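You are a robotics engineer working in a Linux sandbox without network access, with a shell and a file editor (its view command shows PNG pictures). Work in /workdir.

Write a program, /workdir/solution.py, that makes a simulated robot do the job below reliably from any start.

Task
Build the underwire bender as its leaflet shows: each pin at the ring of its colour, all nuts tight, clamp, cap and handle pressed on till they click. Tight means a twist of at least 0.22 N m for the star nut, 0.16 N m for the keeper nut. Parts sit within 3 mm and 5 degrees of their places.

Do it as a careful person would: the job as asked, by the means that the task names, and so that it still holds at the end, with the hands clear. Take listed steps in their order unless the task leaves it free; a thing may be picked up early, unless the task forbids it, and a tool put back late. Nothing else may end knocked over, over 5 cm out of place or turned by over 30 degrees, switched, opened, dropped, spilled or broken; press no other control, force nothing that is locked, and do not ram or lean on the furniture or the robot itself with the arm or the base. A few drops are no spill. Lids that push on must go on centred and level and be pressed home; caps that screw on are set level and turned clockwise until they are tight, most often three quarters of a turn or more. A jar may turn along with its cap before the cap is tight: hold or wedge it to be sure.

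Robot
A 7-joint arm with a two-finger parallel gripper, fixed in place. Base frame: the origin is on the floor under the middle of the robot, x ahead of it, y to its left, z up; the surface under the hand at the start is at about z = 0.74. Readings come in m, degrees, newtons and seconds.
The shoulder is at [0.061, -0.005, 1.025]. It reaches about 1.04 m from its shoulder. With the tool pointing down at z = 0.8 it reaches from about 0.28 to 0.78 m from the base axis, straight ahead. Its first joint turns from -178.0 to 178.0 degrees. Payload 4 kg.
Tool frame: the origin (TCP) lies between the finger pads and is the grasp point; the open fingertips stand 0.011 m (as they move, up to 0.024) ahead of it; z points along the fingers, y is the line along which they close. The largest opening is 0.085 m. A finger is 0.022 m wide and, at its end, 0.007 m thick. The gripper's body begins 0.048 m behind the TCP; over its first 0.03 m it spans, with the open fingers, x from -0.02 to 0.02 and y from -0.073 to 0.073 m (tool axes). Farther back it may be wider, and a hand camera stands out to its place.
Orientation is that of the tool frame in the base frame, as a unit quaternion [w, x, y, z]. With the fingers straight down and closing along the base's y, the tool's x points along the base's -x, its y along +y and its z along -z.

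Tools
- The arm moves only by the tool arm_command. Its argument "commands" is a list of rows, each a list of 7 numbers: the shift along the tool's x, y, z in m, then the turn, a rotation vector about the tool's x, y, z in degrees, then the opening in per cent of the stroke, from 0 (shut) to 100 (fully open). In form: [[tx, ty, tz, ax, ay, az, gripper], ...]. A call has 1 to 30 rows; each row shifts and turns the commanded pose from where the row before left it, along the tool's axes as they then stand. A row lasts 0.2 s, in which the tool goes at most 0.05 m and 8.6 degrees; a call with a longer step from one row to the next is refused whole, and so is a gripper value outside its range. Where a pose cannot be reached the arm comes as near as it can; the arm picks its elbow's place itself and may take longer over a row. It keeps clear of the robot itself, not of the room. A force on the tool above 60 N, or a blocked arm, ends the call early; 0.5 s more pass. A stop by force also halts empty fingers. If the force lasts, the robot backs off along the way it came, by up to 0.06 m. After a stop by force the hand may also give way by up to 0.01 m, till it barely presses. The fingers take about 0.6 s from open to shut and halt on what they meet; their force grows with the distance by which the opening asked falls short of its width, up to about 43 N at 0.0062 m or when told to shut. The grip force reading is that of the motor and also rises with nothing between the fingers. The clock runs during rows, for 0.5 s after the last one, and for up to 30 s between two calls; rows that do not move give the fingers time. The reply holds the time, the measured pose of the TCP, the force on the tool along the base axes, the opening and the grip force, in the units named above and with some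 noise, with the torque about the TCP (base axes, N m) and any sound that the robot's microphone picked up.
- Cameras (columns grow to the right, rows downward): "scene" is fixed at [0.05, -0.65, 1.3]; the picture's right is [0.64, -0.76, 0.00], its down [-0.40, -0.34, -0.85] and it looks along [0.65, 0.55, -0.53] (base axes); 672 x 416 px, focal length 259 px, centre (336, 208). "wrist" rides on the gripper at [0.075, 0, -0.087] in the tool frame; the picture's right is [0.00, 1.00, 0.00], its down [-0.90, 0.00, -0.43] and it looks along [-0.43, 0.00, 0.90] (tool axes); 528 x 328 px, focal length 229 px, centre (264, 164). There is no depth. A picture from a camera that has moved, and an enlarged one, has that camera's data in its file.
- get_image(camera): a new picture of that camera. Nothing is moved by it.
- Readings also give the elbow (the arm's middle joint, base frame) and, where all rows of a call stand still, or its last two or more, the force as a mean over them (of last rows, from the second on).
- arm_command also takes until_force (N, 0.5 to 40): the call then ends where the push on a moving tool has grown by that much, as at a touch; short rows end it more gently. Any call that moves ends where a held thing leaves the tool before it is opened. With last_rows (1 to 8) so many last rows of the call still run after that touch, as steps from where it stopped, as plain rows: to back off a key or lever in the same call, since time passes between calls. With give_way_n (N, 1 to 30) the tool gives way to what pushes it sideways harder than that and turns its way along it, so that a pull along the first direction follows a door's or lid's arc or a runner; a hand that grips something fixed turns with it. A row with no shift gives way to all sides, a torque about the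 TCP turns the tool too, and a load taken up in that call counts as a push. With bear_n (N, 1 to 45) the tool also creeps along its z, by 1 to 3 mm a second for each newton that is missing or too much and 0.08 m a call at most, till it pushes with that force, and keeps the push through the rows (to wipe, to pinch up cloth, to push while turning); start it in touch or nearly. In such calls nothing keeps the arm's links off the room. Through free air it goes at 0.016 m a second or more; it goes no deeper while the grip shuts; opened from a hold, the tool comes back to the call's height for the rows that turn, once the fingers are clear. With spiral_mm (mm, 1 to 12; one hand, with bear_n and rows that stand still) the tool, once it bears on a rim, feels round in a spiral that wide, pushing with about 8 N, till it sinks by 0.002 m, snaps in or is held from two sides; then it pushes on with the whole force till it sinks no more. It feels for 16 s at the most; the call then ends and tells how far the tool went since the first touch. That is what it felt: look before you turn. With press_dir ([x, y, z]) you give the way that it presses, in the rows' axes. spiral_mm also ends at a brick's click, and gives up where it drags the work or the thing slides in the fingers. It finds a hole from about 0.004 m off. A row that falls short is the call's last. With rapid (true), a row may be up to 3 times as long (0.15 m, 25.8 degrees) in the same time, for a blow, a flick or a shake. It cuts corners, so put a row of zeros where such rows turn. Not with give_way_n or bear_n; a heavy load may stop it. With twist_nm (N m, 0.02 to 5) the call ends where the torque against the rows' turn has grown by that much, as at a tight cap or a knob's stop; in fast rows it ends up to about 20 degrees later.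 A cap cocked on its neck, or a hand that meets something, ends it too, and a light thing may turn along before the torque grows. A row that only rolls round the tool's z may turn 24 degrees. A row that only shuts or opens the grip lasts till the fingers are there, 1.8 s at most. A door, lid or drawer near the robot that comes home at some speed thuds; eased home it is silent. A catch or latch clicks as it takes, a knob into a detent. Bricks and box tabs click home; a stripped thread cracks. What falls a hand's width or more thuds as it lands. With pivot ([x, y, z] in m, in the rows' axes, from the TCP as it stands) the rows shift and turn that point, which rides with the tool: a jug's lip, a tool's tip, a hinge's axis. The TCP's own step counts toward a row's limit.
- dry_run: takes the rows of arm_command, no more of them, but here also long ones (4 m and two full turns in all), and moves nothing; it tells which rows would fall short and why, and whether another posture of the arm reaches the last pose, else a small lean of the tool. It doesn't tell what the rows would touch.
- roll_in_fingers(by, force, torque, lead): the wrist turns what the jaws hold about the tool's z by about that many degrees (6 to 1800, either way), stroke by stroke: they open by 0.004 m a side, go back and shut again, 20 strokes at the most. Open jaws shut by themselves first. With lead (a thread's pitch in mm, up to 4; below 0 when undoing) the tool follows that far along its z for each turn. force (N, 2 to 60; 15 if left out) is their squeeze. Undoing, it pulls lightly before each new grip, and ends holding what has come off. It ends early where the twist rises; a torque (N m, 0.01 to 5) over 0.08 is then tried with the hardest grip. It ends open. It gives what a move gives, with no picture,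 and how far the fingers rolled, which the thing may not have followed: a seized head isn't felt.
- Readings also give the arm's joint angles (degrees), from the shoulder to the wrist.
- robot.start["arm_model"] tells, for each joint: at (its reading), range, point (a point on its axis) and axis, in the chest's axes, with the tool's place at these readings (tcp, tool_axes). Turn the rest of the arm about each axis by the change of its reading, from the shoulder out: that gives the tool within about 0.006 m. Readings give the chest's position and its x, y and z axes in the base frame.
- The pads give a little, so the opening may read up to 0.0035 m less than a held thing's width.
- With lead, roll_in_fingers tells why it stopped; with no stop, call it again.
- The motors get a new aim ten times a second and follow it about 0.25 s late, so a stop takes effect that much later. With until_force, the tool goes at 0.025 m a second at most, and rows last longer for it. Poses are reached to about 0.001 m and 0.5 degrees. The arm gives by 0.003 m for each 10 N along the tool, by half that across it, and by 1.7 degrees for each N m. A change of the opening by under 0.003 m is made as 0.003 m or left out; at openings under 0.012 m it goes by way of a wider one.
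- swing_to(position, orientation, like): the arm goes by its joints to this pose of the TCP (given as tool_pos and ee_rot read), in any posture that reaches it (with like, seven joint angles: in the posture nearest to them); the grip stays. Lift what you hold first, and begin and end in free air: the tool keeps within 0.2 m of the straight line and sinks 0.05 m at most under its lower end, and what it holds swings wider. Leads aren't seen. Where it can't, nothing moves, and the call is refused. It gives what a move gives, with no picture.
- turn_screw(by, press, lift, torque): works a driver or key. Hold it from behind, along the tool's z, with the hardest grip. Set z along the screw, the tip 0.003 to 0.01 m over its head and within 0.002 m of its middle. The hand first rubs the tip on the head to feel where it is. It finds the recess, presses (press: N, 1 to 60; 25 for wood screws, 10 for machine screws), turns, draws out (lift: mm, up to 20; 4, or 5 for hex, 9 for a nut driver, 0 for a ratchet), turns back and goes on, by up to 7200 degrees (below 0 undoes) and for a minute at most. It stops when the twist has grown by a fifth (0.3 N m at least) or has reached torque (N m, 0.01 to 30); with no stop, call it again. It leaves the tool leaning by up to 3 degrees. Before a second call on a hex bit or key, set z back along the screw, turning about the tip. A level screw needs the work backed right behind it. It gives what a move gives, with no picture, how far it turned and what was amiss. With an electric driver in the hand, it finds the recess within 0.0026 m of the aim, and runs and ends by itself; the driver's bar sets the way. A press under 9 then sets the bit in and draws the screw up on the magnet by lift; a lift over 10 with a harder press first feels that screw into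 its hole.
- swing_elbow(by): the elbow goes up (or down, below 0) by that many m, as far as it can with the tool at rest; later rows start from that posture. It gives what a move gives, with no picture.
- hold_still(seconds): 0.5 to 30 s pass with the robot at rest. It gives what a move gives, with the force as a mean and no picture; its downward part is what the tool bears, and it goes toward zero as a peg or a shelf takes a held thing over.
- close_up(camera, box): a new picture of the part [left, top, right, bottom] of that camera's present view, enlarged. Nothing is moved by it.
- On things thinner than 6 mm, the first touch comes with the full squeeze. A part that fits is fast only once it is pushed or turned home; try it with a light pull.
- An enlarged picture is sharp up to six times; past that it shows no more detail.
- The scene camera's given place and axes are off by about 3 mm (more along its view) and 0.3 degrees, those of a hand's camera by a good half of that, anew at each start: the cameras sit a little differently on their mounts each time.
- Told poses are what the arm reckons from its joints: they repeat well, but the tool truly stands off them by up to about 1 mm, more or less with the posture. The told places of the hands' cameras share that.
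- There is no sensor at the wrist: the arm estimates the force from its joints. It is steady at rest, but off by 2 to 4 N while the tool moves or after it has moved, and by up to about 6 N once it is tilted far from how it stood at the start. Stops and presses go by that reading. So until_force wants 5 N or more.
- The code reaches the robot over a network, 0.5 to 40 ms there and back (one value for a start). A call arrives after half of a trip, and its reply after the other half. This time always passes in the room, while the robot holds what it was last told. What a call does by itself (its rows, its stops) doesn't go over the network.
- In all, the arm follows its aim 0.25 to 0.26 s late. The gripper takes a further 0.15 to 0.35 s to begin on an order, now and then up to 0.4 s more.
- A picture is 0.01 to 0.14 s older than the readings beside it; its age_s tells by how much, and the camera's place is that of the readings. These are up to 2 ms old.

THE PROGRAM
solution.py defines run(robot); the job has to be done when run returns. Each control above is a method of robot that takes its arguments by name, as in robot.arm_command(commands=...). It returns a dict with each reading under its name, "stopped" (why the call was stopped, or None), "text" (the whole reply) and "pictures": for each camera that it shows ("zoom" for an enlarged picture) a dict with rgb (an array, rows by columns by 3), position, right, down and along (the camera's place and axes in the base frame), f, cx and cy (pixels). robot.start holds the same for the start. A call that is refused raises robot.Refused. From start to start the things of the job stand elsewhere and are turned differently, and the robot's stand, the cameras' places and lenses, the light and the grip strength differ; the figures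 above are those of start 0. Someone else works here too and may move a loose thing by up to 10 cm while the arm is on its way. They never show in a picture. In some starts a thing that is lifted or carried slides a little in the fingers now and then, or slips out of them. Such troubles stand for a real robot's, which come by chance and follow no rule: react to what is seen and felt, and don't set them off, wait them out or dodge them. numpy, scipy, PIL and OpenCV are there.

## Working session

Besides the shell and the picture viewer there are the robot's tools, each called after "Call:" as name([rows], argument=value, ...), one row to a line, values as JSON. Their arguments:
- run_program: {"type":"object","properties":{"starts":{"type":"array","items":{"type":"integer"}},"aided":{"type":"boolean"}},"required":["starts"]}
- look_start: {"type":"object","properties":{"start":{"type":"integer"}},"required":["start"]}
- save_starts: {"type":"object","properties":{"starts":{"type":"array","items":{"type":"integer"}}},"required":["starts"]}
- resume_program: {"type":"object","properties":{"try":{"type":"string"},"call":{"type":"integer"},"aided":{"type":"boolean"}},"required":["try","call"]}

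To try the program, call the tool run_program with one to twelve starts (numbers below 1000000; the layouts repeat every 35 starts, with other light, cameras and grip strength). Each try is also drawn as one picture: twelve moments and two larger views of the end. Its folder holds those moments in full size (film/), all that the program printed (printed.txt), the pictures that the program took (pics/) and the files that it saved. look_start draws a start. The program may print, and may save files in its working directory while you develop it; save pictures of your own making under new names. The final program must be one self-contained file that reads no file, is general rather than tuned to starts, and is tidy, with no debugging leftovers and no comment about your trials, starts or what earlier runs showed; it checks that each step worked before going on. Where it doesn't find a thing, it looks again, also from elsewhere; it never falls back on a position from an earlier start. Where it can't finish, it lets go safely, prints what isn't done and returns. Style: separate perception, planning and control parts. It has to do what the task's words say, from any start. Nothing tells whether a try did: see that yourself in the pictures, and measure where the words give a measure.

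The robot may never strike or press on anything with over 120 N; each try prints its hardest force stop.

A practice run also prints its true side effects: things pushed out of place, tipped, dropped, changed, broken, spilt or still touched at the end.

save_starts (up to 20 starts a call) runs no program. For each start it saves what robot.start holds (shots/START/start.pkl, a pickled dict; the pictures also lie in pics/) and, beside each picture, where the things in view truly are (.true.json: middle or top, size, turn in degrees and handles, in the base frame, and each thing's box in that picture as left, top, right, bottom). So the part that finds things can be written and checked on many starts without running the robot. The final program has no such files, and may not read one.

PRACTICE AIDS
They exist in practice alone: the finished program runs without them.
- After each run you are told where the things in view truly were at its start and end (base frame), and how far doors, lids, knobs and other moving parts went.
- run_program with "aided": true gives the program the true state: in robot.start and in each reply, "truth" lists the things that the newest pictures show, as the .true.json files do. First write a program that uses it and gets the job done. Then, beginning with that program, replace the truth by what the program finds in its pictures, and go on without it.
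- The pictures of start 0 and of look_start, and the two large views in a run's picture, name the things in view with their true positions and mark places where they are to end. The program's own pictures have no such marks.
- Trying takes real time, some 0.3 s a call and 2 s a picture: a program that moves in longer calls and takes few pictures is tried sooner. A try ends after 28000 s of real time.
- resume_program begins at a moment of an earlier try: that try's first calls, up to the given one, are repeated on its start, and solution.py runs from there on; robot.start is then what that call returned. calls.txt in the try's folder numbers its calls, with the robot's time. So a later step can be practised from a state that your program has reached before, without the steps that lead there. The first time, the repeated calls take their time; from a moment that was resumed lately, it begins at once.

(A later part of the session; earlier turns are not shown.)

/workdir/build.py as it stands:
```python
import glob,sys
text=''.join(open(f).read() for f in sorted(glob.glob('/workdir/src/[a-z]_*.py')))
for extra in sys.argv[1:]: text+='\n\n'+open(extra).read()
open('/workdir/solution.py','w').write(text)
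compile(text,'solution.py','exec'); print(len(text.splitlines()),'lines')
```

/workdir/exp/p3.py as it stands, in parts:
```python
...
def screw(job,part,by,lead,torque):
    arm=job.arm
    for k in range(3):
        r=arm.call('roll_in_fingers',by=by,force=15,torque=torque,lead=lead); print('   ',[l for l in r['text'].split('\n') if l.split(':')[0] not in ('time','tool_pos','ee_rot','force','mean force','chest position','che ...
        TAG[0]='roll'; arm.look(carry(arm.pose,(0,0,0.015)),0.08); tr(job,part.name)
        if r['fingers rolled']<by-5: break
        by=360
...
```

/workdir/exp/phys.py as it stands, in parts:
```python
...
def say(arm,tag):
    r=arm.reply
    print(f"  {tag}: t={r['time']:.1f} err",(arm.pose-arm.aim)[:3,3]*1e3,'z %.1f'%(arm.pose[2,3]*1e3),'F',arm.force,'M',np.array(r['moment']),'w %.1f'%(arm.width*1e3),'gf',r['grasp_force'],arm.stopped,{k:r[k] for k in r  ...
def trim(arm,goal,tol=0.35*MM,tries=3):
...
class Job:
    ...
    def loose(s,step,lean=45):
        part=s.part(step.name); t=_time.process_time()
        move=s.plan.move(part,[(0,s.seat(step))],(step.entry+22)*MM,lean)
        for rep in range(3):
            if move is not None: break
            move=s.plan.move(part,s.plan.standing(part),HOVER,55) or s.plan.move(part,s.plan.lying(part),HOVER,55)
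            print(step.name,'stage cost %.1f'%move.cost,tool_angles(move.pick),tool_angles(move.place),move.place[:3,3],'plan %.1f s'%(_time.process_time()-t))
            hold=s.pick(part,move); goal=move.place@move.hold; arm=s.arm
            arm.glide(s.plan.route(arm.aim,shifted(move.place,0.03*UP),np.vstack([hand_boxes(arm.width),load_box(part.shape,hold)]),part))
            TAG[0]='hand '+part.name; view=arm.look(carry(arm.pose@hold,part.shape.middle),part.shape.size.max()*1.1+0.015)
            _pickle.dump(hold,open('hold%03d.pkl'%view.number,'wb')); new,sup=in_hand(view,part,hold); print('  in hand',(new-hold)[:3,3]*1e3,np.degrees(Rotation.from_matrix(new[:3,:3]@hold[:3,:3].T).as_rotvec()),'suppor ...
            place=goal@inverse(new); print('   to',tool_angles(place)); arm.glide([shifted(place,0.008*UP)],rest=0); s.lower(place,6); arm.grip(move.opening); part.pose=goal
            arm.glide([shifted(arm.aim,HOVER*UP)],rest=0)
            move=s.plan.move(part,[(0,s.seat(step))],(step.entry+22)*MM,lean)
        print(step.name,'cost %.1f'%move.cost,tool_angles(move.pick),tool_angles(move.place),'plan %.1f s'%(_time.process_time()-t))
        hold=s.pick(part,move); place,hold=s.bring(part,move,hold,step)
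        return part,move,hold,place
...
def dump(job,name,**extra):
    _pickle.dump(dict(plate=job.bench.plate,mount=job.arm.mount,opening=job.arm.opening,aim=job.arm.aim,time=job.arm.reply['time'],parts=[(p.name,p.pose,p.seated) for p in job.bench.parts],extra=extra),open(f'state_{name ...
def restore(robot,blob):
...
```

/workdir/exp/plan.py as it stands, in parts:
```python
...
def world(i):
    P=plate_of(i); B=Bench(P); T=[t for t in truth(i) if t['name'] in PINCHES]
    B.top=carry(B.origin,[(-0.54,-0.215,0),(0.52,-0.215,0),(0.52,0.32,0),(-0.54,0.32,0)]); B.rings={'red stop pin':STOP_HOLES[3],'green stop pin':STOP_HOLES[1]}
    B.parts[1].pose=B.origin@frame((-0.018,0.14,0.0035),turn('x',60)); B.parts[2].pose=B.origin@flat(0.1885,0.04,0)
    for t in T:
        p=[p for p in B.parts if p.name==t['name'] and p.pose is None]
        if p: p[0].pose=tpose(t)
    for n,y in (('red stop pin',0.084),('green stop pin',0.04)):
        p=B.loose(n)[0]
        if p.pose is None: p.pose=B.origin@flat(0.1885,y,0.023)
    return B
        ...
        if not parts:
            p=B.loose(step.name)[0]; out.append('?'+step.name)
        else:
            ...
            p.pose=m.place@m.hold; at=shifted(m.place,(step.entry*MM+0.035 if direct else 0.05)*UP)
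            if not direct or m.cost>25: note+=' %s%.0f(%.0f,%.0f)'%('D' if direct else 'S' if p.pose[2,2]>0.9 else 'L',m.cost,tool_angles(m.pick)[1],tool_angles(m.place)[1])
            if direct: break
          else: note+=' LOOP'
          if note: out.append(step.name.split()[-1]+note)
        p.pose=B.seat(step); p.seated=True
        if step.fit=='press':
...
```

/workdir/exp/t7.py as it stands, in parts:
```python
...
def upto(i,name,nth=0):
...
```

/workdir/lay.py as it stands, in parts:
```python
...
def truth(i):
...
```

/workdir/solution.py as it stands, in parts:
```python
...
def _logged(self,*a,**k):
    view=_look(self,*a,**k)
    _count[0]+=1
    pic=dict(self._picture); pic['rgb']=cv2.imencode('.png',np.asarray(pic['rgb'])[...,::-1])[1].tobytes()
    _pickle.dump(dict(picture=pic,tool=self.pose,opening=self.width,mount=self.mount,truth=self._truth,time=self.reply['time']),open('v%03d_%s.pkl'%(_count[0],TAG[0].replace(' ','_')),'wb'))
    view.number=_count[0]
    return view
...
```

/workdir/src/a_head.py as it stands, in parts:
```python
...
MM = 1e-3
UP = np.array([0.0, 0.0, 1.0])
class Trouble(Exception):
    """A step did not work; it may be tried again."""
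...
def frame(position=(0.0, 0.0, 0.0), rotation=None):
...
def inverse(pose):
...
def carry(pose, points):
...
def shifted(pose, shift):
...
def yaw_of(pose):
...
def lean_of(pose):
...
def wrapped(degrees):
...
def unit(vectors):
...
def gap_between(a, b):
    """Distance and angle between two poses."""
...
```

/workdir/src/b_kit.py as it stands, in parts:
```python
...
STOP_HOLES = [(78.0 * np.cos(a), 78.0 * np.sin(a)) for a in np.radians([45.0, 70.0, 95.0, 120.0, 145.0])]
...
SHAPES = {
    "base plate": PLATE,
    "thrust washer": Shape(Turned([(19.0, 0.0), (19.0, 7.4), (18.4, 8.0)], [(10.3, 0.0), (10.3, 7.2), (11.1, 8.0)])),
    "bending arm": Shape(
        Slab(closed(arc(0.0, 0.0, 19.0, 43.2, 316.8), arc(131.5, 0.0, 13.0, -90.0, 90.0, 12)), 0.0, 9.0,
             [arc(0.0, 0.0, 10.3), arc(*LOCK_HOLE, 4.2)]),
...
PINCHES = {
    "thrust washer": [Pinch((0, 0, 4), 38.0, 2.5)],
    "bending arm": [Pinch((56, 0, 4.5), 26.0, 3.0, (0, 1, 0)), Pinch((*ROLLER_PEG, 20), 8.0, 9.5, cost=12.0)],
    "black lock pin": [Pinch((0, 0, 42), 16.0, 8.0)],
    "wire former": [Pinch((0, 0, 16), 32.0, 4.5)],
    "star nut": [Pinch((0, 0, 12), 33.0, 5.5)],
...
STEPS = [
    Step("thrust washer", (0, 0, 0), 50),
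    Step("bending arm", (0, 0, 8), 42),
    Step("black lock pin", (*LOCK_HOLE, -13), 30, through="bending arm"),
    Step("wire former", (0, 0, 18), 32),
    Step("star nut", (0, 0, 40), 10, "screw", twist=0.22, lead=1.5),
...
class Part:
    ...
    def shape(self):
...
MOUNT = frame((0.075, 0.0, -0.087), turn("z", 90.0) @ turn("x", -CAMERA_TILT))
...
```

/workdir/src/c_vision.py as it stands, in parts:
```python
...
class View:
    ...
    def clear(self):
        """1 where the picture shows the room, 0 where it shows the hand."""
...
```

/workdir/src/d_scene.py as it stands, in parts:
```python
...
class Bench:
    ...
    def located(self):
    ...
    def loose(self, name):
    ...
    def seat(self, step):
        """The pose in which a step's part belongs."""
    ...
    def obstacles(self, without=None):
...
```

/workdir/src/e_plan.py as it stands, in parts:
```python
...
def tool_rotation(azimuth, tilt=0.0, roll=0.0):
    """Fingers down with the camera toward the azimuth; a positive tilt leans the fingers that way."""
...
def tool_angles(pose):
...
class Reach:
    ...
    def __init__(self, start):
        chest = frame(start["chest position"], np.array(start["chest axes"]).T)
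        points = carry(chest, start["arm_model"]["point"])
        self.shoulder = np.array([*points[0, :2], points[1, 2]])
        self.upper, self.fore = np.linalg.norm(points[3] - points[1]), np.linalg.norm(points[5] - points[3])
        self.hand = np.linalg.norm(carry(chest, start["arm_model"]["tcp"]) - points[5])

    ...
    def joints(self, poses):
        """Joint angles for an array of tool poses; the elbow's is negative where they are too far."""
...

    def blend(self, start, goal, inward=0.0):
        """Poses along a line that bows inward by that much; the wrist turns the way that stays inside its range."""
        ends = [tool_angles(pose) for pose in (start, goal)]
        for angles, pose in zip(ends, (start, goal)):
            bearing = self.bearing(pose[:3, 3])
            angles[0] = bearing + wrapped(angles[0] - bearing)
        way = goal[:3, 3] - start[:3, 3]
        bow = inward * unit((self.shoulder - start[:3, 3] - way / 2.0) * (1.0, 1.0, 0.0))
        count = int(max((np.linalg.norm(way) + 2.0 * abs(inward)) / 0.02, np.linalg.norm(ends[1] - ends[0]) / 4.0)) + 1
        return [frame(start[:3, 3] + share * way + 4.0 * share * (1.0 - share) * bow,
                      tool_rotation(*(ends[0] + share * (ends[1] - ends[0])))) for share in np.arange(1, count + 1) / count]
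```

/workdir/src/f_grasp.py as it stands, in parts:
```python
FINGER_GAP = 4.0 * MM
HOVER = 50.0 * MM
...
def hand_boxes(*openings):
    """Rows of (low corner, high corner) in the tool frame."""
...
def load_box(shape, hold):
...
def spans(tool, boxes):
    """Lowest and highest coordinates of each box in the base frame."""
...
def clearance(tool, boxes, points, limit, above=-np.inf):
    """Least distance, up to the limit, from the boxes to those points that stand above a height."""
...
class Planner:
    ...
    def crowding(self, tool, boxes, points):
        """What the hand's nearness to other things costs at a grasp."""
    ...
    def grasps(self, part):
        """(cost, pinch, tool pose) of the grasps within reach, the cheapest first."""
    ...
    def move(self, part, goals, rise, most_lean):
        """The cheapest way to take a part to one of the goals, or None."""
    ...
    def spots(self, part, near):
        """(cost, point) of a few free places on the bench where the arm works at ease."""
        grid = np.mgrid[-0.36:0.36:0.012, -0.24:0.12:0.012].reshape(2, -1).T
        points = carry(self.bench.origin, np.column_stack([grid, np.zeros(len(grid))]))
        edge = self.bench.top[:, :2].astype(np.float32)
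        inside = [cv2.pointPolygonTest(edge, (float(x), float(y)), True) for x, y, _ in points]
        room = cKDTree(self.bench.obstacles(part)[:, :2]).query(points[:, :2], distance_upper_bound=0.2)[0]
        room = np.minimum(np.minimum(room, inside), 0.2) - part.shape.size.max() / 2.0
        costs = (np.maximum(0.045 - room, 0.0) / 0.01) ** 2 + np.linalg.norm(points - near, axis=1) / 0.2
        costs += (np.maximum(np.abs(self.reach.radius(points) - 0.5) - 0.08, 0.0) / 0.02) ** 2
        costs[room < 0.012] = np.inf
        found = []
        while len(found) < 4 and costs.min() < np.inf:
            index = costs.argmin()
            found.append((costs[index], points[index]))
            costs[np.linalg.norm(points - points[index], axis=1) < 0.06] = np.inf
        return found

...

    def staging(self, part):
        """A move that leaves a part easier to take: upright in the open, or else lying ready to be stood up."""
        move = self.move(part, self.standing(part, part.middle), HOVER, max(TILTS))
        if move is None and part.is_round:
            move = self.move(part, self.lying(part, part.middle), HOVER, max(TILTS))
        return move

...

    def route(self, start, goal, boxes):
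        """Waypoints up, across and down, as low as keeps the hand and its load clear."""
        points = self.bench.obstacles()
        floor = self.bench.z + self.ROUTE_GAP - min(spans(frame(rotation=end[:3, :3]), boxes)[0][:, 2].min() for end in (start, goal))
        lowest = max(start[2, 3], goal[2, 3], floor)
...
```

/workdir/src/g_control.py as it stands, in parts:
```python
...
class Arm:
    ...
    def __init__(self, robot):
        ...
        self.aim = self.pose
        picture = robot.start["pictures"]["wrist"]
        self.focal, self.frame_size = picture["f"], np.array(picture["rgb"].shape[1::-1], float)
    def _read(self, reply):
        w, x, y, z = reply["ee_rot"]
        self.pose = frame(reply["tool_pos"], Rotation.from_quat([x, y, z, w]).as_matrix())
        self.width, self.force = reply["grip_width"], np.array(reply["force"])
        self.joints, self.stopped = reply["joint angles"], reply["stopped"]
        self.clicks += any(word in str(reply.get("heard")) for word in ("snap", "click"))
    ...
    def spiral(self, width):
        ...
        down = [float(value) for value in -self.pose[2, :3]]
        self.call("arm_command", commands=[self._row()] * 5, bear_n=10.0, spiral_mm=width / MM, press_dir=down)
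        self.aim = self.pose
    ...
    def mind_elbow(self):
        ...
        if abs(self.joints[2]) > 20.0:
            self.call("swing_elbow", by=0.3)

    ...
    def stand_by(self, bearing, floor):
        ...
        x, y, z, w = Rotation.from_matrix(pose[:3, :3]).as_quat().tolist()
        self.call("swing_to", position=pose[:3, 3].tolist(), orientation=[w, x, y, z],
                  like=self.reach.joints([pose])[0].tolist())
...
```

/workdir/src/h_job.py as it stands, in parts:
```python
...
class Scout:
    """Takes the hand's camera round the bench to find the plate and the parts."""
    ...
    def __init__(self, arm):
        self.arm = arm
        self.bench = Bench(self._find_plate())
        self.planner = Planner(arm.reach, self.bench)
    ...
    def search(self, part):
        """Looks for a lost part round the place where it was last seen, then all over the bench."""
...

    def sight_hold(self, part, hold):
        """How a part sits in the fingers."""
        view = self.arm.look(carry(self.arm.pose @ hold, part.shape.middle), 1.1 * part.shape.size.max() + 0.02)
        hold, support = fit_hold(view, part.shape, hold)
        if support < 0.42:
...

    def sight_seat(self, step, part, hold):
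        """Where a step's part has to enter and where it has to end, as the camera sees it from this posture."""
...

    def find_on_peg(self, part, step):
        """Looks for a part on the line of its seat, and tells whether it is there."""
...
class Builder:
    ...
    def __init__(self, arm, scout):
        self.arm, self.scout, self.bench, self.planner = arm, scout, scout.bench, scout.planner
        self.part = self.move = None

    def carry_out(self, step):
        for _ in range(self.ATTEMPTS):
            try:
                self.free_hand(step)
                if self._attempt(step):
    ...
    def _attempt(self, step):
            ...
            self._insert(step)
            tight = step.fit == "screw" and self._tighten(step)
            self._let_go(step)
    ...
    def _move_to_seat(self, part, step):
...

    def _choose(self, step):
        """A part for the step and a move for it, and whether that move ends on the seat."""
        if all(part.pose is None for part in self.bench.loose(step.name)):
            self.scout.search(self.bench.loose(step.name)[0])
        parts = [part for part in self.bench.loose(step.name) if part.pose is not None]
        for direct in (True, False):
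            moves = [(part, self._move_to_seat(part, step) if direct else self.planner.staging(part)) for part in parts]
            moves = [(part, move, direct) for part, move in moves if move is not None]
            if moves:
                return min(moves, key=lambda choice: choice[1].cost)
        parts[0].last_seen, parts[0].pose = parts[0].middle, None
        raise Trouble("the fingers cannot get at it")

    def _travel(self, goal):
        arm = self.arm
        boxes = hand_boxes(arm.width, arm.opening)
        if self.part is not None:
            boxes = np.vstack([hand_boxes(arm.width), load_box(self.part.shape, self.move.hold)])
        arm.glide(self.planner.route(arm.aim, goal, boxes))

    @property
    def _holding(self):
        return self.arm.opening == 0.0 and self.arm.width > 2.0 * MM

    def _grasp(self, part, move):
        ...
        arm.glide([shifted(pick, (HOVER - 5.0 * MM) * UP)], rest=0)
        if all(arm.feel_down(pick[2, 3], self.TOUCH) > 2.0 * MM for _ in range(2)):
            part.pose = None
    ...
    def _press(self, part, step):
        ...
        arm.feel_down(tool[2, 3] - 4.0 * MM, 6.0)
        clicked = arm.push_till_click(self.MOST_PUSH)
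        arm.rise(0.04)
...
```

```bash
cd /workdir && python3 - <<'EOF'
def sub(path, old, new, count=1):
    s=open(path).read()
    assert old in s, (path, old)
    open(path,'w').write(s.replace(old,new,count))
p='src/e_plan.py'
s=open(p).read(); i=s.index('    def blend(')
s=s[:i]+'''    def at_radius(self, point, radius):
        """The point moved toward or away from the arm's base."""
        return point + (radius - self.radius(point)) * unit((point - self.shoulder) * (1.0, 1.0, 0.0))

    def blend(self, start, goal):
        """Poses along a line that bows round the base; the wrist turns the way that stays inside its range."""
        ends = [tool_angles(pose) for pose in (start, goal)]
        for angles, pose in zip(ends, (start, goal)):
            bearing = self.bearing(pose[:3, 3])
            angles[0] = bearing + wrapped(angles[0] - bearing)
        way, least = goal[:3, 3] - start[:3, 3], min(self.radius(start[:3, 3]), self.radius(goal[:3, 3]), 0.42)
        count = int(max(np.linalg.norm(way) / 0.02, np.linalg.norm(ends[1] - ends[0]) / 4.0)) + 1
        poses = []
        for share in np.arange(1, count + 1) / count:
            point = start[:3, 3] + share * way
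            angles = ends[0] + share * (ends[1] - ends[0])
            poses.append(frame(self.at_radius(point, max(self.radius(point), least)), tool_rotation(*angles)))
        return poses
'''
open(p,'w').write(s)
p='src/f_grasp.py'
s=open(p).read(); i=s.index('    def route(')
s=s[:i]+'''    def _way_out(self, end, level, pull, upright):
        """Two poses: straight up toward a level as far as the arm goes, then on that level, drawn in and perhaps upright."""
        steps = [shifted(end, share * (level - end[2, 3]) * UP) for share in np.linspace(0.0, 1.0, 6)]
        slack = self.reach.slack(steps)
        above = steps[np.flatnonzero(slack >= min(slack[0], 0.0) - 2.0)[-1]]
        radius = self.reach.radius(end[:3, 3])
        point = self.reach.at_radius(steps[-1][:3, 3], max(radius - pull, min(radius + pull, 0.45)))
        return above, frame(point, tool_rotation(tool_angles(end)[0]) if upright else end[:3, :3])

    def route(self, start, goal, boxes):
        """Waypoints up, across and down, as low and as straight as keeps the hand and its load clear."""
        points, least_slack = self.bench.obstacles(), min(0.0, self.reach.slack([start, goal]).min()) - 4.0
        hang = min(spans(frame(rotation=end[:3, :3]), boxes)[0][:, 2].min() for end in (start, goal))
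        lowest = max(start[2, 3], goal[2, 3], self.bench.z + self.ROUTE_GAP - hang)
        ways = itertools.product((0.0, 0.015, 0.03, 0.05, 0.08, 0.12, 0.2), (0.0, 0.05, 0.1, 0.2), (False, True))
        for rise, pull, upright in sorted(ways, key=lambda way: way[0] + 0.7 * way[1] + 0.03 * way[2]):
            out, back = (self._way_out(end, lowest + rise, pull, upright) for end in (start, goal))
            corners = [*out, *back[::-1]]
            path = corners[:1] + [pose for a, b in zip(corners, corners[1:])
                                  if not np.allclose(a, b) for pose in self.reach.blend(a, b)]
            if self.reach.slack(path).min() > least_slack and self._is_clear(path, boxes, points):
                return [*path, goal]
        raise Trouble("there is no clear way for the hand")

    def _is_clear(self, path, boxes, points):
        """Whether a path keeps its distance; it may begin and end nearer to things than that."""
        ends = [(end[:3, 3], clearance(end, boxes, points, self.ROUTE_GAP)) for end in (path[0], path[-1])]
        for tool in path:
            wanted = min(max(gap - MM, 3.0 * MM) + 0.1 * np.linalg.norm(tool[:3, 3] - place) for place, gap in ends)
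            wanted = min(wanted, self.ROUTE_GAP)
            if clearance(tool, boxes, points, wanted) < wanted or spans(tool, boxes)[0][:, 2].min() < self.bench.z + 8.0 * MM:
                return False
        return True
'''
open(p,'w').write(s)
sub(p,'''    def staging(self, part):''','''    def _ease(self, part, points):
        """The cost of the best grasp of a part among these obstacles."""
        best = np.inf
        for cost, pinch, tool in self.grasps(part):
            if cost >= best:
                break
            width = pinch.width * MM
            best = min(best, cost + self.crowding(tool, hand_boxes(width, width + 2.0 * FINGER_GAP), points))
        return best

    def neighbours(self, points, within):
        """(distance, part) of the loose parts of the kit that lie so near to some points, the nearest first."""
        tree = cKDTree(points[:, :2])
        found = [(tree.query(part.points[:, :2], distance_upper_bound=within)[0].min(), part)
                 for part in self.bench.located() if part.name in PINCHES and not part.seated]
        return sorted((pair for pair in found if pair[0] < within), key=lambda pair: pair[0])

    def shut_in(self, step):
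        """The loose parts that would be hard to get at once the step is done."""
        added = carry(self.bench.seat(step), SHAPES[step.name].surface)
        found = []
        for distance, part in self.neighbours(added, 0.07):
            points = self.bench.obstacles(part)
            if part.name != step.name and (
                    distance < 4.0 * MM or self._ease(part, np.vstack([points, added])) > self._ease(part, points) + 15.0):
                found.append(part)
        return found

    def staging(self, part):''')
sub(p,'''        room = cKDTree(self.bench.obstacles(part)[:, :2]).query(points[:, :2], distance_upper_bound=0.2)[0]
''','''        planned = [carry(self.bench.seat(step), SHAPES[step.name].surface) for step in STEPS if step.carrier is None]
        room = cKDTree(np.vstack([self.bench.obstacles(part), *planned])[:, :2]).query(points[:, :2], distance_upper_bound=0.2)[0]
''')
p='src/h_job.py'
s=open(p).read(); i=s.index('    def _choose('); j=s.index('    def _travel(')
s=s[:i]+'''    def _choose(self, step):
        """The part to take next and a move for it, and whether that move ends on the step's seat."""
        bench, planner = self.bench, self.planner
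        if all(part.pose is None for part in bench.loose(step.name)):
            self.scout.search(bench.loose(step.name)[0])
        parts = [part for part in bench.loose(step.name) if part.pose is not None]

        def hindering(points):
            return [part for _, part in planner.neighbours(points, 0.09) if part not in parts][:2]

        options = [(planner.shut_in(step), False), (parts, True)]
        if self.stagings >= 3:
            options.append((hindering(bench.seat(step)[None, :3, 3]), False))
        for candidates, direct in options + [(parts, False), (hindering(parts[0].points), False)]:
            moves = [(part, self._move_to_seat(part, step) if direct else planner.staging(part)) for part in candidates]
            moves = [(part, move, direct) for part, move in moves if move is not None]
            if moves:
                self.stagings += not direct
                return min(moves, key=lambda choice: choice[1].cost)
        parts[0].last_seen, parts[0].pose = parts[0].middle, None
        raise Trouble("the fingers cannot get at it")

'''+s[j:]
open(p,'w').write(s)
sub(p,'''        self.part = self.move = None

    def carry_out(self, step):
''','''        self.part = self.move = None
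        self.stagings = 0

    def carry_out(self, step):
        self.stagings = 0
''')
sub('exp/plan.py','''          note=''
''','''          note=''; b.stagings=0
''')
sub('exp/plan.py','''note+=' %s%.0f(%.0f,%.0f)'%('D\'''','''note+=(' ['+p.name+']' if p.name!=step.name else '')+' %s%.0f(%.0f,%.0f)'%('D\'''')
sub('exp/plan.py','''(-0.018,0.14,0.0035)''','''(-0.018,0.16,0.0035)''')
sub('exp/plan.py','''; out.append('?'+step.name)''','')
sub('exp/plan.py','''if note: out''','''if note and not (step.name=='arm handle' and note.count('(')<3 and note.upper()==note and 'O' not in note and 'F' not in note): out''')
EOF
export OMP_NUM_THREADS=1 OPENBLAS_NUM_THREADS=1; (python3 -m exp.plan 0 > v/p0.txt 2>&1 & python3 -m exp.plan 1 > v/p1.txt 2>&1; wait); cat v/p0.txt v/p1.txt | sort -n | grep -v 's $'
```

```text
      ~~~~~~~~~~~~~~~~~~^^^
    p=B.loose(step.name)[0]
  File "/workdir/exp/plan.py", line 26, in <module>
  File "<frozen runpy>", line 203, in _run_module_as_main
  File "<frozen runpy>", line 88, in _run_code
0 6s nut S2(10,10); cap S7(20,20)
IndexError: list index out of range
Traceback (most recent call last):
2 5s nut S2(10,10)
3 5s nut S2(10,10); nut S3(10,10)
4 5s arm [black lock pin] S1(-0,-0)
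5 5s arm [black lock pin] S1(-0,-0)
6 4s arm [black lock pin] S2(-0,-0); cap S7(20,20)
8 7s roller D25(10,10)
22 5s nut S2(10,10)
```

```bash
cd /workdir && sed -i 's/        p.pose=B.seat(step); p.seated=True/        p=p if p.name==step.name else B.loose(step.name)[0]; p.pose=B.seat(step); p.seated=True/' exp/plan.py && export OMP_NUM_THREADS=1 OPENBLAS_NUM_THREADS=1; (python3 -m exp.plan 1 > v/p1.txt 2>&1; wait); cat v/p0.txt v/p1.txt | sort -n | sed 's/ *$//' | grep -v 's$'; grep -c . v/p0.txt v/p1.txt
```

```text
0 6s nut S2(10,10); cap S7(20,20)
2 5s nut S2(10,10)
3 5s nut S2(10,10); nut S3(10,10)
4 5s arm [black lock pin] S1(-0,-0)
5 5s arm [black lock pin] S1(-0,-0)
6 4s arm [black lock pin] S2(-0,-0); cap S7(20,20)
7 13s pin [guide roller] S0(-0,-0) [guide roller] S0(-0,-0) [guide roller] S0(-0,-0) [guide roller] S0(-0,-0) [guide roller] S0(-0,-0) LOOP
8 7s roller D25(10,10)
17 6s nut S3(10,10); roller D25(10,10)
19 11s pin [guide roller] S0(-0,-0) [guide roller] S0(-0,-0) [guide roller] S0(-0,-0) [keeper nut] S1(-0,-0) [guide roller] S0(-0,-0) LOOP
21 4s clamp S7(20,20)
22 5s nut S2(10,10)
25 7s arm [guide roller] S1(-0,-0); former NOROUTE
27 10s arm [black lock pin] S1(-0,-0); roller D46(10,10); nut S2(10,10)
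33 6s nut S2(10,10); plate D28(-30,-30)
v/p0.txt:18
v/p1.txt:17
```

```bash
cd /workdir && cat > exp/t8.py <<'EOF'
from exp.t7 import *
for i in (4,5,6,27,25):
    B,pl,b,step=upto(i,'bending arm'); added=carry(B.seat(step),SHAPES[step.name].surface)
    for d,p in pl.neighbours(added,0.07):
        pts=B.obstacles(p); print(i,p.name,carry(inverse(B.plate),p.middle)*1e3,'%.0f'%(d*1e3),pl._ease(p,pts),pl._ease(p,np.vstack([pts,added])))
for i in (7,16,19): print([t for t in truth(i) if t['name']=='black lock pin'])
B,pl,b,step=upto(25,'wire former'); p,m,d=b._choose(step)
a=shifted(m.pick,HOVER*UP); c=shifted(m.place,(step.entry*MM+0.022)*UP)
print(carry(inverse(B.plate),p.middle)*1e3,'pick',np.round(pl.reach.joints([a])[0]),tool_angles(a),'place',np.round(pl.reach.joints([c])[0]),tool_angles(c))
p.pose=None; print(clearance(a,np.vstack([hand_boxes(m.pinch.width*MM),load_box(p.shape,m.hold)]),B.obstacles(),0.02),clearance(a,hand_boxes(m.pinch.width*MM),B.obstacles(),0.02))
EOF
python3 -m exp.t8
```

```text
4 black lock pin [120.    0.5  10. ] 0 0.0007047758913511274 20.52817758588082
4 green stop pin [189.   39.5  24. ] 49 9.365658587378015e-06 9.365658587378015e-06
5 black lock pin [117.   14.5  10. ] 0 0.0009118997277083506 3.348300915297467
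5 green stop pin [189.   39.5  24. ] 49 0.0021327821880274015 0.0021327821880274015
6 black lock pin [147.   -6.5  10. ] 0 0.567742397800294 6.784391362906424
6 green stop pin [189.   39.5  24. ] 49 8.231554826273466e-06 8.231554826273466e-06
27 black lock pin [137.    3.5  10. ] 0 2.1839619244261495e-05 14.958429578540153
27 guide roller [145.  -58.5  -9. ] 36 0.36375315733333935 0.36375315733333935
27 green stop pin [189.   39.5  24. ] 49 0.001715681154244499 0.001715681154244499
25 guide roller [136.   32.5  -9. ] 9 0.5611911038819749 inf
25 green stop pin [189.   39.5  24. ] 49 9.57144834932284e-05 9.57144834932284e-05
[{'name': 'black lock pin', 'centre': [0.514, 0.074, 0.758], 'size': [0.016, 0.016, 0.053], 'yaw': -159.0, 'tilt': 115, 'foot_top_z': [0.737, 0.779], 'box': [239, 128, 264, 137]}]
[{'name': 'black lock pin', 'centre': [0.539, -0.146, 0.771], 'size': [0.016, 0.016, 0.053], 'yaw': 174.0, 'tilt': 3, 'foot_top_z': [0.744, 0.798], 'box': [274, 159, 283, 175]}]
[{'name': 'black lock pin', 'centre': [0.652, -0.143, 0.748], 'size': [0.016, 0.016, 0.053], 'yaw': 174.0, 'tilt': 90, 'foot_top_z': [0.738, 0.757], 'box': [46, 224, 71, 232]}]
[-252.   181.5   -5. ] pick [38. 75.  0. 17. 20. 87. 91.] [130. -20.  -0.] place [ 24.  30.   0. 107.  30.  40.  85.] [132. -20.  -0.]
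0.0 0.02
```

```bash
cd /workdir && sed -i 's/def hindering(points):/def hindering(points, within):/; s/planner.neighbours(points, 0.09) if part not in parts\]\[:2\]/planner.neighbours(points, within) if part not in parts][:2]/; s/hindering(bench.seat(step)\[None, :3, 3\])/hindering(bench.seat(step)[None, :3, 3], 0.09)/; s/hindering(parts\[0\].points)/hindering(parts[0].points, 0.035)/' src/h_job.py && cat > exp/log.py <<'EOF'
import pickle as _pickle, time as _time, functools as _ft, traceback as _tb, resource as _res
np.set_printoptions(precision=2, suppress=True, linewidth=200)
_S=dict(count=0,tag='',time=0,truth=None,bench=None,calls=0)
_f=open('log.txt','a')
def L(*a): print('%6.1f c%d'%(_S['time'],_S['calls']),*a,file=_f,flush=True)
_print=print
def print(*a,**k):
    _print(*a,**k)
    if not k: L('>>>',*a)
def _pf(p):
    b=_S['bench']; return np.round(carry(inverse(b.plate),p)*1e3,1) if b else p
def _tr(name,near=None):
    t=_S['truth'] or []; t=t['things'] if isinstance(t,dict) else t
    t=[x for x in t if x['name']==name]
    if near is not None: t=sorted(t,key=lambda x:np.linalg.norm(x['centre']-near))[:1]
    return [(_pf(np.array(x['centre'])).tolist(),x['tilt'],x['yaw']) for x in t]
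def wrap(cls,name,after=None,before=None):
    get=(lambda: globals()[name]) if cls is None else (lambda: getattr(cls,name)); old=get()
    def new(*a,**k):
        if before: before(*a,**k)
        r=old(*a,**k)
        if after: after(r,*a,**k)
        return r
    globals().__setitem__(name,new) if cls is None else setattr(cls,name,new)
def _called(r,arm,control,**k):
    _S['calls']+=1; _S['time']=r.get('time',_S['time']); arm.reply=r
    if r.get('pictures'): arm._picture=list(r['pictures'].values())[0]; _S['truth']=r.get('truth')
    odd={x:r[x] for x in r if x not in ('mean force','stopped','text','time','tool_pos','ee_rot','force','moment','grip_width','grasp_force','joint angles','elbow','truth','pictures','chest position','chest axes',"joints allow a turn about the tool's z of")}
    st=r.get('stopped')
    if st and 'changed by as much' in st: st=None
    if odd or st or control in('swing_to','swing_elbow') or 'spiral_mm' in k: L('    !',control,'spiral'*('spiral_mm' in k),st or '',odd or '','j',np.round(arm.joints),'w %.1f'%(arm.width*1e3),'z %.1f'%(arm.pose[2,3]*1e3),'F',arm.force)
wrap(Arm,'call',_called)
def _looked(view,self,*a,**k):
    _S['count']+=1
    pic=dict(self._picture); pic['rgb']=cv2.imencode('.png',np.asarray(pic['rgb'])[...,::-1])[1].tobytes()
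    b=_S['bench']
    _pickle.dump(dict(picture=pic,tool=self.pose,opening=self.width,mount=self.mount,truth=_S['truth'],time=_S['time'],extra=_S.get('extra'),parts=b and [(p.name,p.pose,p.seated) for p in b.parts]),open('v%03d_%s.pkl'%(_S['count'],_S['tag'].replace(' ','_')),'wb'))
    if _S['tag'] in('survey','search'): L('   view',_S['count'],np.round(self.joints))
wrap(Arm,'look',_looked)
def tag(t,extra=None): _S['tag']=t; _S['extra']=extra
def _state(name,b=None):
    B=_S['bench']; _pickle.dump(dict(parts=[(p.name,p.pose,p.seated,p.last_seen) for p in B.parts],white=B.white,top=B.top,rings=B.rings,clutter=B.clutter,mistakes=B.mistakes,mount=_S['arm'].mount,aim=_S['arm'].aim,opening=_S['arm'].opening,calls=_S['calls'],count=_S['count']),open(f'state_{name}.pkl','wb'))
def _inv(self):
    out=[p.name+(' MISSING' if p.pose is None else ' %s lean %.0f'%(_pf(p.middle),lean_of(p.pose))) for p in self.bench.parts[1:] if not p.seated]
    L('  inventory','; '.join(out),'clutter',len(self.bench.clutter),'cpu %.0f'%_time.process_time(),'MB',_res.getrusage(0).ru_maxrss//1000)
wrap(Scout,'_find_plate',lambda r,s:L('plate',r[:3,3],round(yaw_of(r))),lambda s:tag('plate'))
def _sv(s): _S['bench']=s.bench; _S['arm']=s.arm; tag('survey')
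wrap(Scout,'survey',lambda r,s:(_inv(s),L('  mount',(s.arm.mount-MOUNT)[:3,3]*1e3,'rings',[STOP_HOLES.index(h) for h in s.bench.rings.values()])),_sv)
wrap(Scout,'search',lambda r,s,p:_inv(s),lambda s,p:(tag('search'),L('  search',p.name,p.last_seen is not None and _pf(p.last_seen)),_state('search%03d'%_S['count'])))
_R=[]
wrap(None,'rate',lambda r,views,white,name,*a,**k:_R.append(r) if len(views)==1 and _S['tag'][:3] in('pre','pos') else None)
_ins=Scout.inspect
def _inspect(s,part):
    tag('pre '+part.name,part.pose); _R.clear(); old=part.pose
    try: _ins(s,part)
    finally: L('  inspect',_S['count'],' '.join('%.2f'%r.score for r in _R),_R and (_R[0].pose-old)[:3,3]*1e3,_R and '%.1f deg'%gap_between(_R[0].pose,old)[1],'at',_pf(carry(old,part.shape.middle)),'true',_tr(part.name,carry(old,part.shape.middle)))
Scout.inspect=_inspect
wrap(Scout,'sight_hold',None,lambda s,p,h:tag('hand '+p.name,h))
wrap(None,'fit_hold',lambda r,v,sh,h:L('  hold',_S['count'],'%.2f'%r[1],(carry(r[0],sh.middle)-carry(h,sh.middle))*1e3,np.degrees(Rotation.from_matrix(r[0][:3,:3]@h[:3,:3].T).as_rotvec()),'w %.1f'%(v.opening*1e3)))
wrap(Scout,'sight_seat',lambda r,s,step,p,h:L('  seat',_S['count'],(r[1]-s.bench.seat(step))[:3,3]*1e3,'entry',(r[0]-r[1][:3,3])*1e3),lambda s,step,p,h:tag('wide '+p.name,h))
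wrap(Scout,'find_on_peg',lambda r,s,p,step:L('  on peg',_S['count'],r,' '.join('%.2f'%x.score for x in _R),r and (inverse(s.bench.seat(step))@p.pose)[:3,3]*1e3,r and 'yaw %.1f'%yaw_of(inverse(s.bench.seat(step))@p.pose),'true',_tr(p.name,s.bench.seat(step)[:3,3])),lambda s,p,step:(tag('post '+p.name),_R.clear()))
wrap(Builder,'carry_out',None,lambda s,step:(L('STEP',STEPS.index(step),step.name),_state('step%02d'%STEPS.index(step))))
wrap(Builder,'_choose',lambda r,s,step:L(' choose',r[0].name,_pf(r[0].middle),'direct' if r[2] else 'stage to %s lean %.0f'%(_pf(r[1].place[:3,3]),lean_of(r[1].place@r[1].hold)),'cost %.1f'%r[1].cost,np.round(tool_angles(r[1].pick)),np.round(tool_angles(r[1].place)),'pinch',r[1].pinch.width))
wrap(Builder,'_grasp',lambda r,s,p,m:L('  grasped w %.1f'%(s.arm.width*1e3),'j',np.round(s.arm.joints)))
wrap(Arm,'feel_down',lambda r,s,z,f:L('   down left %.1f'%(r*1e3),'touch' if s.stopped else '','F',s.force))
wrap(Builder,'_lower',lambda r,s,step,side:L('  lowered',r,(s.arm.pose-s.move.place)[:3,3]*1e3,'j',np.round(s.arm.joints)))
_pk=[0]
def _follow(r,s,*a,**k): _pk[0]=max(_pk[0],s.force[2])
wrap(Arm,'follow',_follow)
wrap(Arm,'push_till_click',lambda r,s,m:L('  pushed',r,'%.0f N'%_pk[0]),lambda s,m:_pk.__setitem__(0,0))
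wrap(Builder,'_tighten',lambda r,s,step:L('  tighten',r,(s.arm.pose-s.move.place)[:3,3]*1e3))
_run=run
def run(robot):
    try: _run(robot)
    except Exception: L(_tb.format_exc()); raise
    finally: L('END cpu %.0f'%_time.process_time(),'MB',_res.getrusage(0).ru_maxrss//1000)
EOF
python3 build.py exp/log.py
```

```text
2058 lines
```

Call:
run_program(starts=[0,4,7,12], aided=true)

```text
start 0: the program ran to its end; ended at 726 s after 360 calls; force stops 0; side effects: none; picture: runs/019_start0/film.png
truly, at the start (base frame, m): thrust washer middle [0.404, 0.273, 0.744], turned 179.0 degrees; bending arm middle [0.593, 0.4, 0.757], turned -18.0 degrees; black lock pin middle [0.439, 0.053, 0.766], turned -93.0 degrees; green stop pin middle [0.609, 0.003, 0.78], turned -90.0 degrees; wire former middle [0.692, 0.537, 0.751], turned -14.0 degrees; bending roller middle [0.534, 0.493, 0.747], turned -14.0 degrees; guide roller middle [0.44, -0.046, 0.747], turned -10.0 degrees; guide roller middle [0.478, 0.041, 0.747], turned -73.0 degrees; guide roller middle [0.438, 0.114, 0.747], turned -163.0 degrees; keeper plate middle [0.722, -0.105, 0.744], turned -58.0 degrees; star nut middle [0.534, 0.566, 0.749], turned 176.0 degrees; wire clamp middle [0.458, 0.455, 0.748], turned 13.0 degrees; roller cap middle [0.587, 0.575, 0.746], turned 52.0 degrees; arm handle middle [0.625, -0.05, 0.752], turned 128.0 degrees; keeper nut middle [0.511, -0.132, 0.749], turned 98.0 degrees; keeper nut middle [0.648, -0.138, 0.749], turned -113.0 degrees
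truly, at the end (base frame, m): bending arm middle [0.57, 0.128, 0.781], turned -90.0 degrees; black lock pin middle [0.569, 0.094, 0.771], turned -53.0 degrees; green stop pin middle [0.609, 0.003, 0.78], turned -90.0 degrees; red stop pin middle [0.653, 0.003, 0.78], turned -90.0 degrees; wire former middle [0.569, 0.179, 0.785], turned -90.0 degrees; bending roller middle [0.534, 0.493, 0.747], turned -14.0 degrees; guide roller middle [0.44, -0.046, 0.747], turned -10.0 degrees; guide roller middle [0.478, 0.041, 0.747], turned -73.0 degrees; guide roller middle [0.438, 0.114, 0.747], turned -163.0 degrees; keeper plate middle [0.722, -0.105, 0.744], turned -58.0 degrees; star nut middle [0.569, 0.191, 0.805], turned 136.0 degrees; wire clamp middle [0.458, 0.455, 0.748], turned 13.0 degrees; roller cap middle [0.587, 0.575, 0.746], turned 52.0 degrees; arm handle middle [0.625, -0.05, 0.752], turned 128.0 degrees; keeper nut middle [0.511, -0.132, 0.749], turned 98.0 degrees; keeper nut middle [0.648, -0.138, 0.749], turned -113.0 degrees
bending roller: it is not where it was seen; trying again
bending roller: it is not where it was seen; trying again
bending roller: it is not where it was seen; trying again
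bending roller: it is not where it was seen; trying again
bending roller: the fingers cannot get at it; trying again
bending roller: it is not where it was seen; trying again
bending roller: it is not where it was seen; trying again
bending roller: the fingers cannot get at it; trying again
bending roller: it is not where it was seen; trying again
bending roller: the fingers cannot get at it; trying again
bending roller: it is not where it was seen; trying again
bending roller: the fingers cannot get at it; trying again
Giving up: the bending roller could not be fitted. Not done: bending roller, wire clamp, arm handle, roller cap, guide roller, guide roller, guide roller, keeper plate, keeper nut, keeper nut, red stop pin, green stop pin.

start 4: the program ran to its end; ended at 1000 s after 548 calls; force stops 0; side effects: none; picture: runs/019_start4/film.png
truly, at the start (base frame, m): thrust washer middle [0.477, 0.293, 0.744], turned -39.0 degrees; bending arm middle [0.654, 0.392, 0.757], turned -2.0 degrees; black lock pin middle [0.62, 0.072, 0.766], turned 10.0 degrees; green stop pin middle [0.659, 0.003, 0.78], turned -90.0 degrees; red stop pin middle [0.703, 0.003, 0.78], turned -90.0 degrees; wire former middle [0.692, 0.509, 0.751], turned 82.0 degrees; bending roller middle [0.479, 0.467, 0.747], turned 25.0 degrees; guide roller middle [0.458, 0.221, 0.747], turned -119.0 degrees; guide roller middle [0.481, 0.168, 0.747], turned 17.0 degrees; guide roller middle [0.471, -0.048, 0.747], turned -20.0 degrees; keeper plate middle [0.515, -0.132, 0.744], turned -52.0 degrees; star nut middle [0.468, 0.378, 0.749], turned -59.0 degrees; wire clamp middle [0.523, 0.361, 0.748], turned 27.0 degrees; arm handle middle [0.804, -0.059, 0.752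], turned 33.0 degrees; keeper nut middle [0.677, -0.054, 0.749], turned -18.0 degrees; keeper nut middle [0.618, -0.194, 0.749], turned 62.0 degrees
truly, at the end (base frame, m): thrust washer middle [0.619, 0.191, 0.76], turned -51.0 degrees; bending arm middle [0.619, 0.128, 0.781], turned -90.0 degrees; black lock pin middle [0.487, 0.036, 0.767], turned 0.0 degrees; green stop pin middle [0.659, 0.003, 0.78], turned -90.0 degrees; red stop pin middle [0.703, 0.003, 0.78], turned -90.0 degrees; wire former middle [0.692, 0.509, 0.751], turned 82.0 degrees; bending roller middle [0.479, 0.467, 0.747], turned 25.0 degrees; guide roller middle [0.458, 0.221, 0.747], turned -119.0 degrees; guide roller middle [0.481, 0.168, 0.747], turned 17.0 degrees; guide roller middle [0.471, -0.048, 0.747], turned -20.0 degrees; keeper plate middle [0.515, -0.132, 0.744], turned -52.0 degrees; star nut middle [0.468, 0.378, 0.749], turned -59.0 degrees; wire clamp middle [0.523, 0.361, 0.748], turned 27.0 degrees; roller cap middle [0.537, 0.58, 0.746], turned -19.0 degrees; arm handle middle [0.804, -0.059, 0.752], turned 33.0 degrees; keeper nut middle [0.677, -0.054, 0.749], turned -18.0 degrees
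black lock pin: it is not where it was seen; trying again
black lock pin: the fingers cannot get at it; trying again
black lock pin: the fingers cannot get at it; trying again
black lock pin: the fingers cannot get at it; trying again
black lock pin: the fingers cannot get at it; trying again
black lock pin: the fingers cannot get at it; trying again
black lock pin: the fingers cannot get at it; trying again
black lock pin: the fingers cannot get at it; trying again
black lock pin: it is nowhere in sight; trying again
black lock pin: the fingers cannot get at it; trying again
black lock pin: it is nowhere in sight; trying again
black lock pin: the fingers cannot get at it; trying again
Giving up: the black lock pin could not be fitted. Not done: black lock pin, wire former, star nut, bending roller, wire clamp, arm handle, roller cap, guide roller, guide roller, guide roller, keeper plate, keeper nut, keeper nut, red stop pin, green stop pin.

start 7: the program ran to its end; ended at 895 s after 505 calls; force stops 0; side effects: none; picture: runs/019_start7/film.png
truly, at the start (base frame, m): thrust washer middle [0.411, 0.349, 0.744], turned -33.0 degrees; bending arm middle [0.602, 0.386, 0.757], turned 0.0 degrees; black lock pin middle [0.514, 0.074, 0.758], turned -159.0 degrees; green stop pin middle [0.609, 0.003, 0.78], turned -90.0 degrees; red stop pin middle [0.653, 0.003, 0.78], turned -90.0 degrees; wire former middle [0.617, 0.499, 0.751], turned 129.0 degrees; bending roller middle [0.397, 0.537, 0.747], turned 15.0 degrees; guide roller middle [0.465, 0.291, 0.747], turned 84.0 degrees; guide roller middle [0.41, 0.204, 0.747], turned -54.0 degrees; guide roller middle [0.477, 0.015, 0.747], turned 106.0 degrees; keeper plate middle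 [0.429, 0.111, 0.744], turned 95.0 degrees; star nut middle [0.453, 0.433, 0.749], turned -59.0 degrees; wire clamp middle [0.517, 0.473, 0.748], turned 20.0 degrees; roller cap middle [0.519, 0.555, 0.746], turned 44.0 degrees; arm handle middle [0.692, -0.087, 0.752], turned -2.0 degrees; keeper nut middle [0.516, -0.182, 0.749], turned -114.0 degrees
truly, at the end (base frame, m): thrust washer middle [0.569, 0.191, 0.76], turned -53.0 degrees; bending arm middle [0.569, 0.128, 0.781], turned -90.0 degrees; black lock pin middle [0.514, 0.074, 0.758], turned -159.0 degrees; green stop pin middle [0.609, 0.003, 0.78], turned -90.0 degrees; red stop pin middle [0.653, 0.003, 0.78], turned -90.0 degrees; wire former middle [0.617, 0.499, 0.751], turned 129.0 degrees; bending roller middle [0.397, 0.537, 0.747], turned 15.0 degrees; guide roller middle [0.465, 0.291, 0.747], turned 84.0 degrees; guide roller middle [0.41, 0.204, 0.747], turned -54.0 degrees; guide roller middle [0.477, 0.015, 0.747], turned 106.0 degrees; keeper plate middle [0.429, 0.111, 0.744], turned 95.0 degrees; star nut middle [0.453, 0.433, 0.749], turned -59.0 degrees; wire clamp middle [0.517, 0.473, 0.748], turned 20.0 degrees; roller cap middle [0.519, 0.555, 0.746], turned 44.0 degrees; arm handle middle [0.692, -0.087, 0.752], turned -2.0 degrees; keeper nut middle [0.588, -0.106, 0.749], turned 136.0 degrees
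black lock pin: the fingers cannot get at it; trying again
black lock pin: the fingers cannot get at it; trying again
black lock pin: it is not where it was seen; trying again
black lock pin: the fingers cannot get at it; trying again
black lock pin: it is nowhere in sight; trying again
black lock pin: the fingers cannot get at it; trying again
black lock pin: the fingers cannot get at it; trying again
black lock pin: the fingers cannot get at it; trying again
black lock pin: it is not where it was seen; trying again
black lock pin: the fingers cannot get at it; trying again
black lock pin: the fingers cannot get at it; trying again
black lock pin: the fingers cannot get at it; trying again
Giving up: the black lock pin could not be fitted. Not done: black lock pin, wire former, star nut, bending roller, wire clamp, arm handle, roller cap, guide roller, guide roller, guide roller, keeper plate, keeper nut, keeper nut, red stop pin, green stop pin.

start 12: the program ran to its end; ended at 1097 s after 615 calls; force stops 0; side effects: none; picture: runs/019_start12/film.png
truly, at the start (base frame, m): thrust washer middle [0.782, -0.27, 0.744], turned 175.0 degrees; bending arm middle [0.354, -0.269, 0.757], turned -152.0 degrees; black lock pin middle [0.168, -0.502, 0.766], turned -63.0 degrees; green stop pin middle [0.292, -0.57, 0.78], turned -135.0 degrees; red stop pin middle [0.323, -0.601, 0.78], turned -135.0 degrees; wire former middle [0.581, -0.295, 0.751], turned 177.0 degrees; bending roller middle [0.503, -0.077, 0.747], turned -84.0 degrees; guide roller middle [0.213, -0.696, 0.747], turned -177.0 degrees; guide roller middle [0.24, -0.484, 0.747], turned 153.0 degrees; guide roller middle [0.183, -0.45, 0.747], turned -81.0 degrees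; keeper plate middle [0.306, -0.746, 0.744], turned 110.0 degrees; star nut middle [0.69, -0.169, 0.749], turned -143.0 degrees; wire clamp middle [0.464, -0.107, 0.748], turned -45.0 degrees; roller cap middle [0.631, -0.205, 0.746], turned 146.0 degrees; arm handle middle [0.38, -0.596, 0.771], turned -119.0 degrees; keeper nut middle [0.196, -0.574, 0.749], turned 161.0 degrees
truly, at the end (base frame, m): bending arm middle [0.352, -0.453, 0.781], turned -135.0 degrees; black lock pin middle [0.328, -0.477, 0.771], turned -74.0 degrees; green stop pin middle [0.292, -0.57, 0.78], turned -135.0 degrees; red stop pin middle [0.323, -0.601, 0.78], turned -135.0 degrees; wire former middle [0.388, -0.417, 0.785], turned -135.0 degrees; bending roller middle [0.503, -0.077, 0.747], turned -84.0 degrees; guide roller middle [0.213, -0.696, 0.747], turned -177.0 degrees; guide roller middle [0.24, -0.484, 0.747], turned 153.0 degrees; guide roller middle [0.183, -0.45, 0.747], turned -81.0 degrees; keeper plate middle [0.306, -0.746, 0.744], turned 110.0 degrees; star nut middle [0.396, -0.409, 0.805], turned -174.0 degrees; arm handle middle [0.38, -0.596, 0.771], turned -119.0 degrees; keeper nut middle [0.196, -0.574, 0.749], turned 161.0 degrees; keeper nut middle [0.229, -0.649, 0.749], turned 147.0 degrees
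thrust washer: the fingers did not close on it; trying again
wire former: a free move fell short: stopped in row 2: the held thing left the tool; the commanded pose is now the measured one; trying again
star nut: a free move fell short: stopped in row 2: the held thing left the tool; the commanded pose is now the measured one; trying again
bending roller: it is not where it was seen; trying again
bending roller: it is not where it was seen; trying again
bending roller: the fingers cannot get at it; trying again
bending roller: it is not where it was seen; trying again
bending roller: it is not where it was seen; trying again
bending roller: the fingers cannot get at it; trying again
bending roller: the fingers cannot get at it; trying again
bending roller: it is not where it was seen; trying again
bending roller: the fingers cannot get at it; trying again
bending roller: the fingers cannot get at it; trying again
bending roller: it is not where it was seen; trying again
bending roller: it is not where it was seen; trying again
Giving up: the bending roller could not be fitted. Not done: bending roller, wire clamp, arm handle, roller cap, guide roller, guide roller, guide roller, keeper plate, keeper nut, keeper nut, red stop pin, green stop pin.
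```

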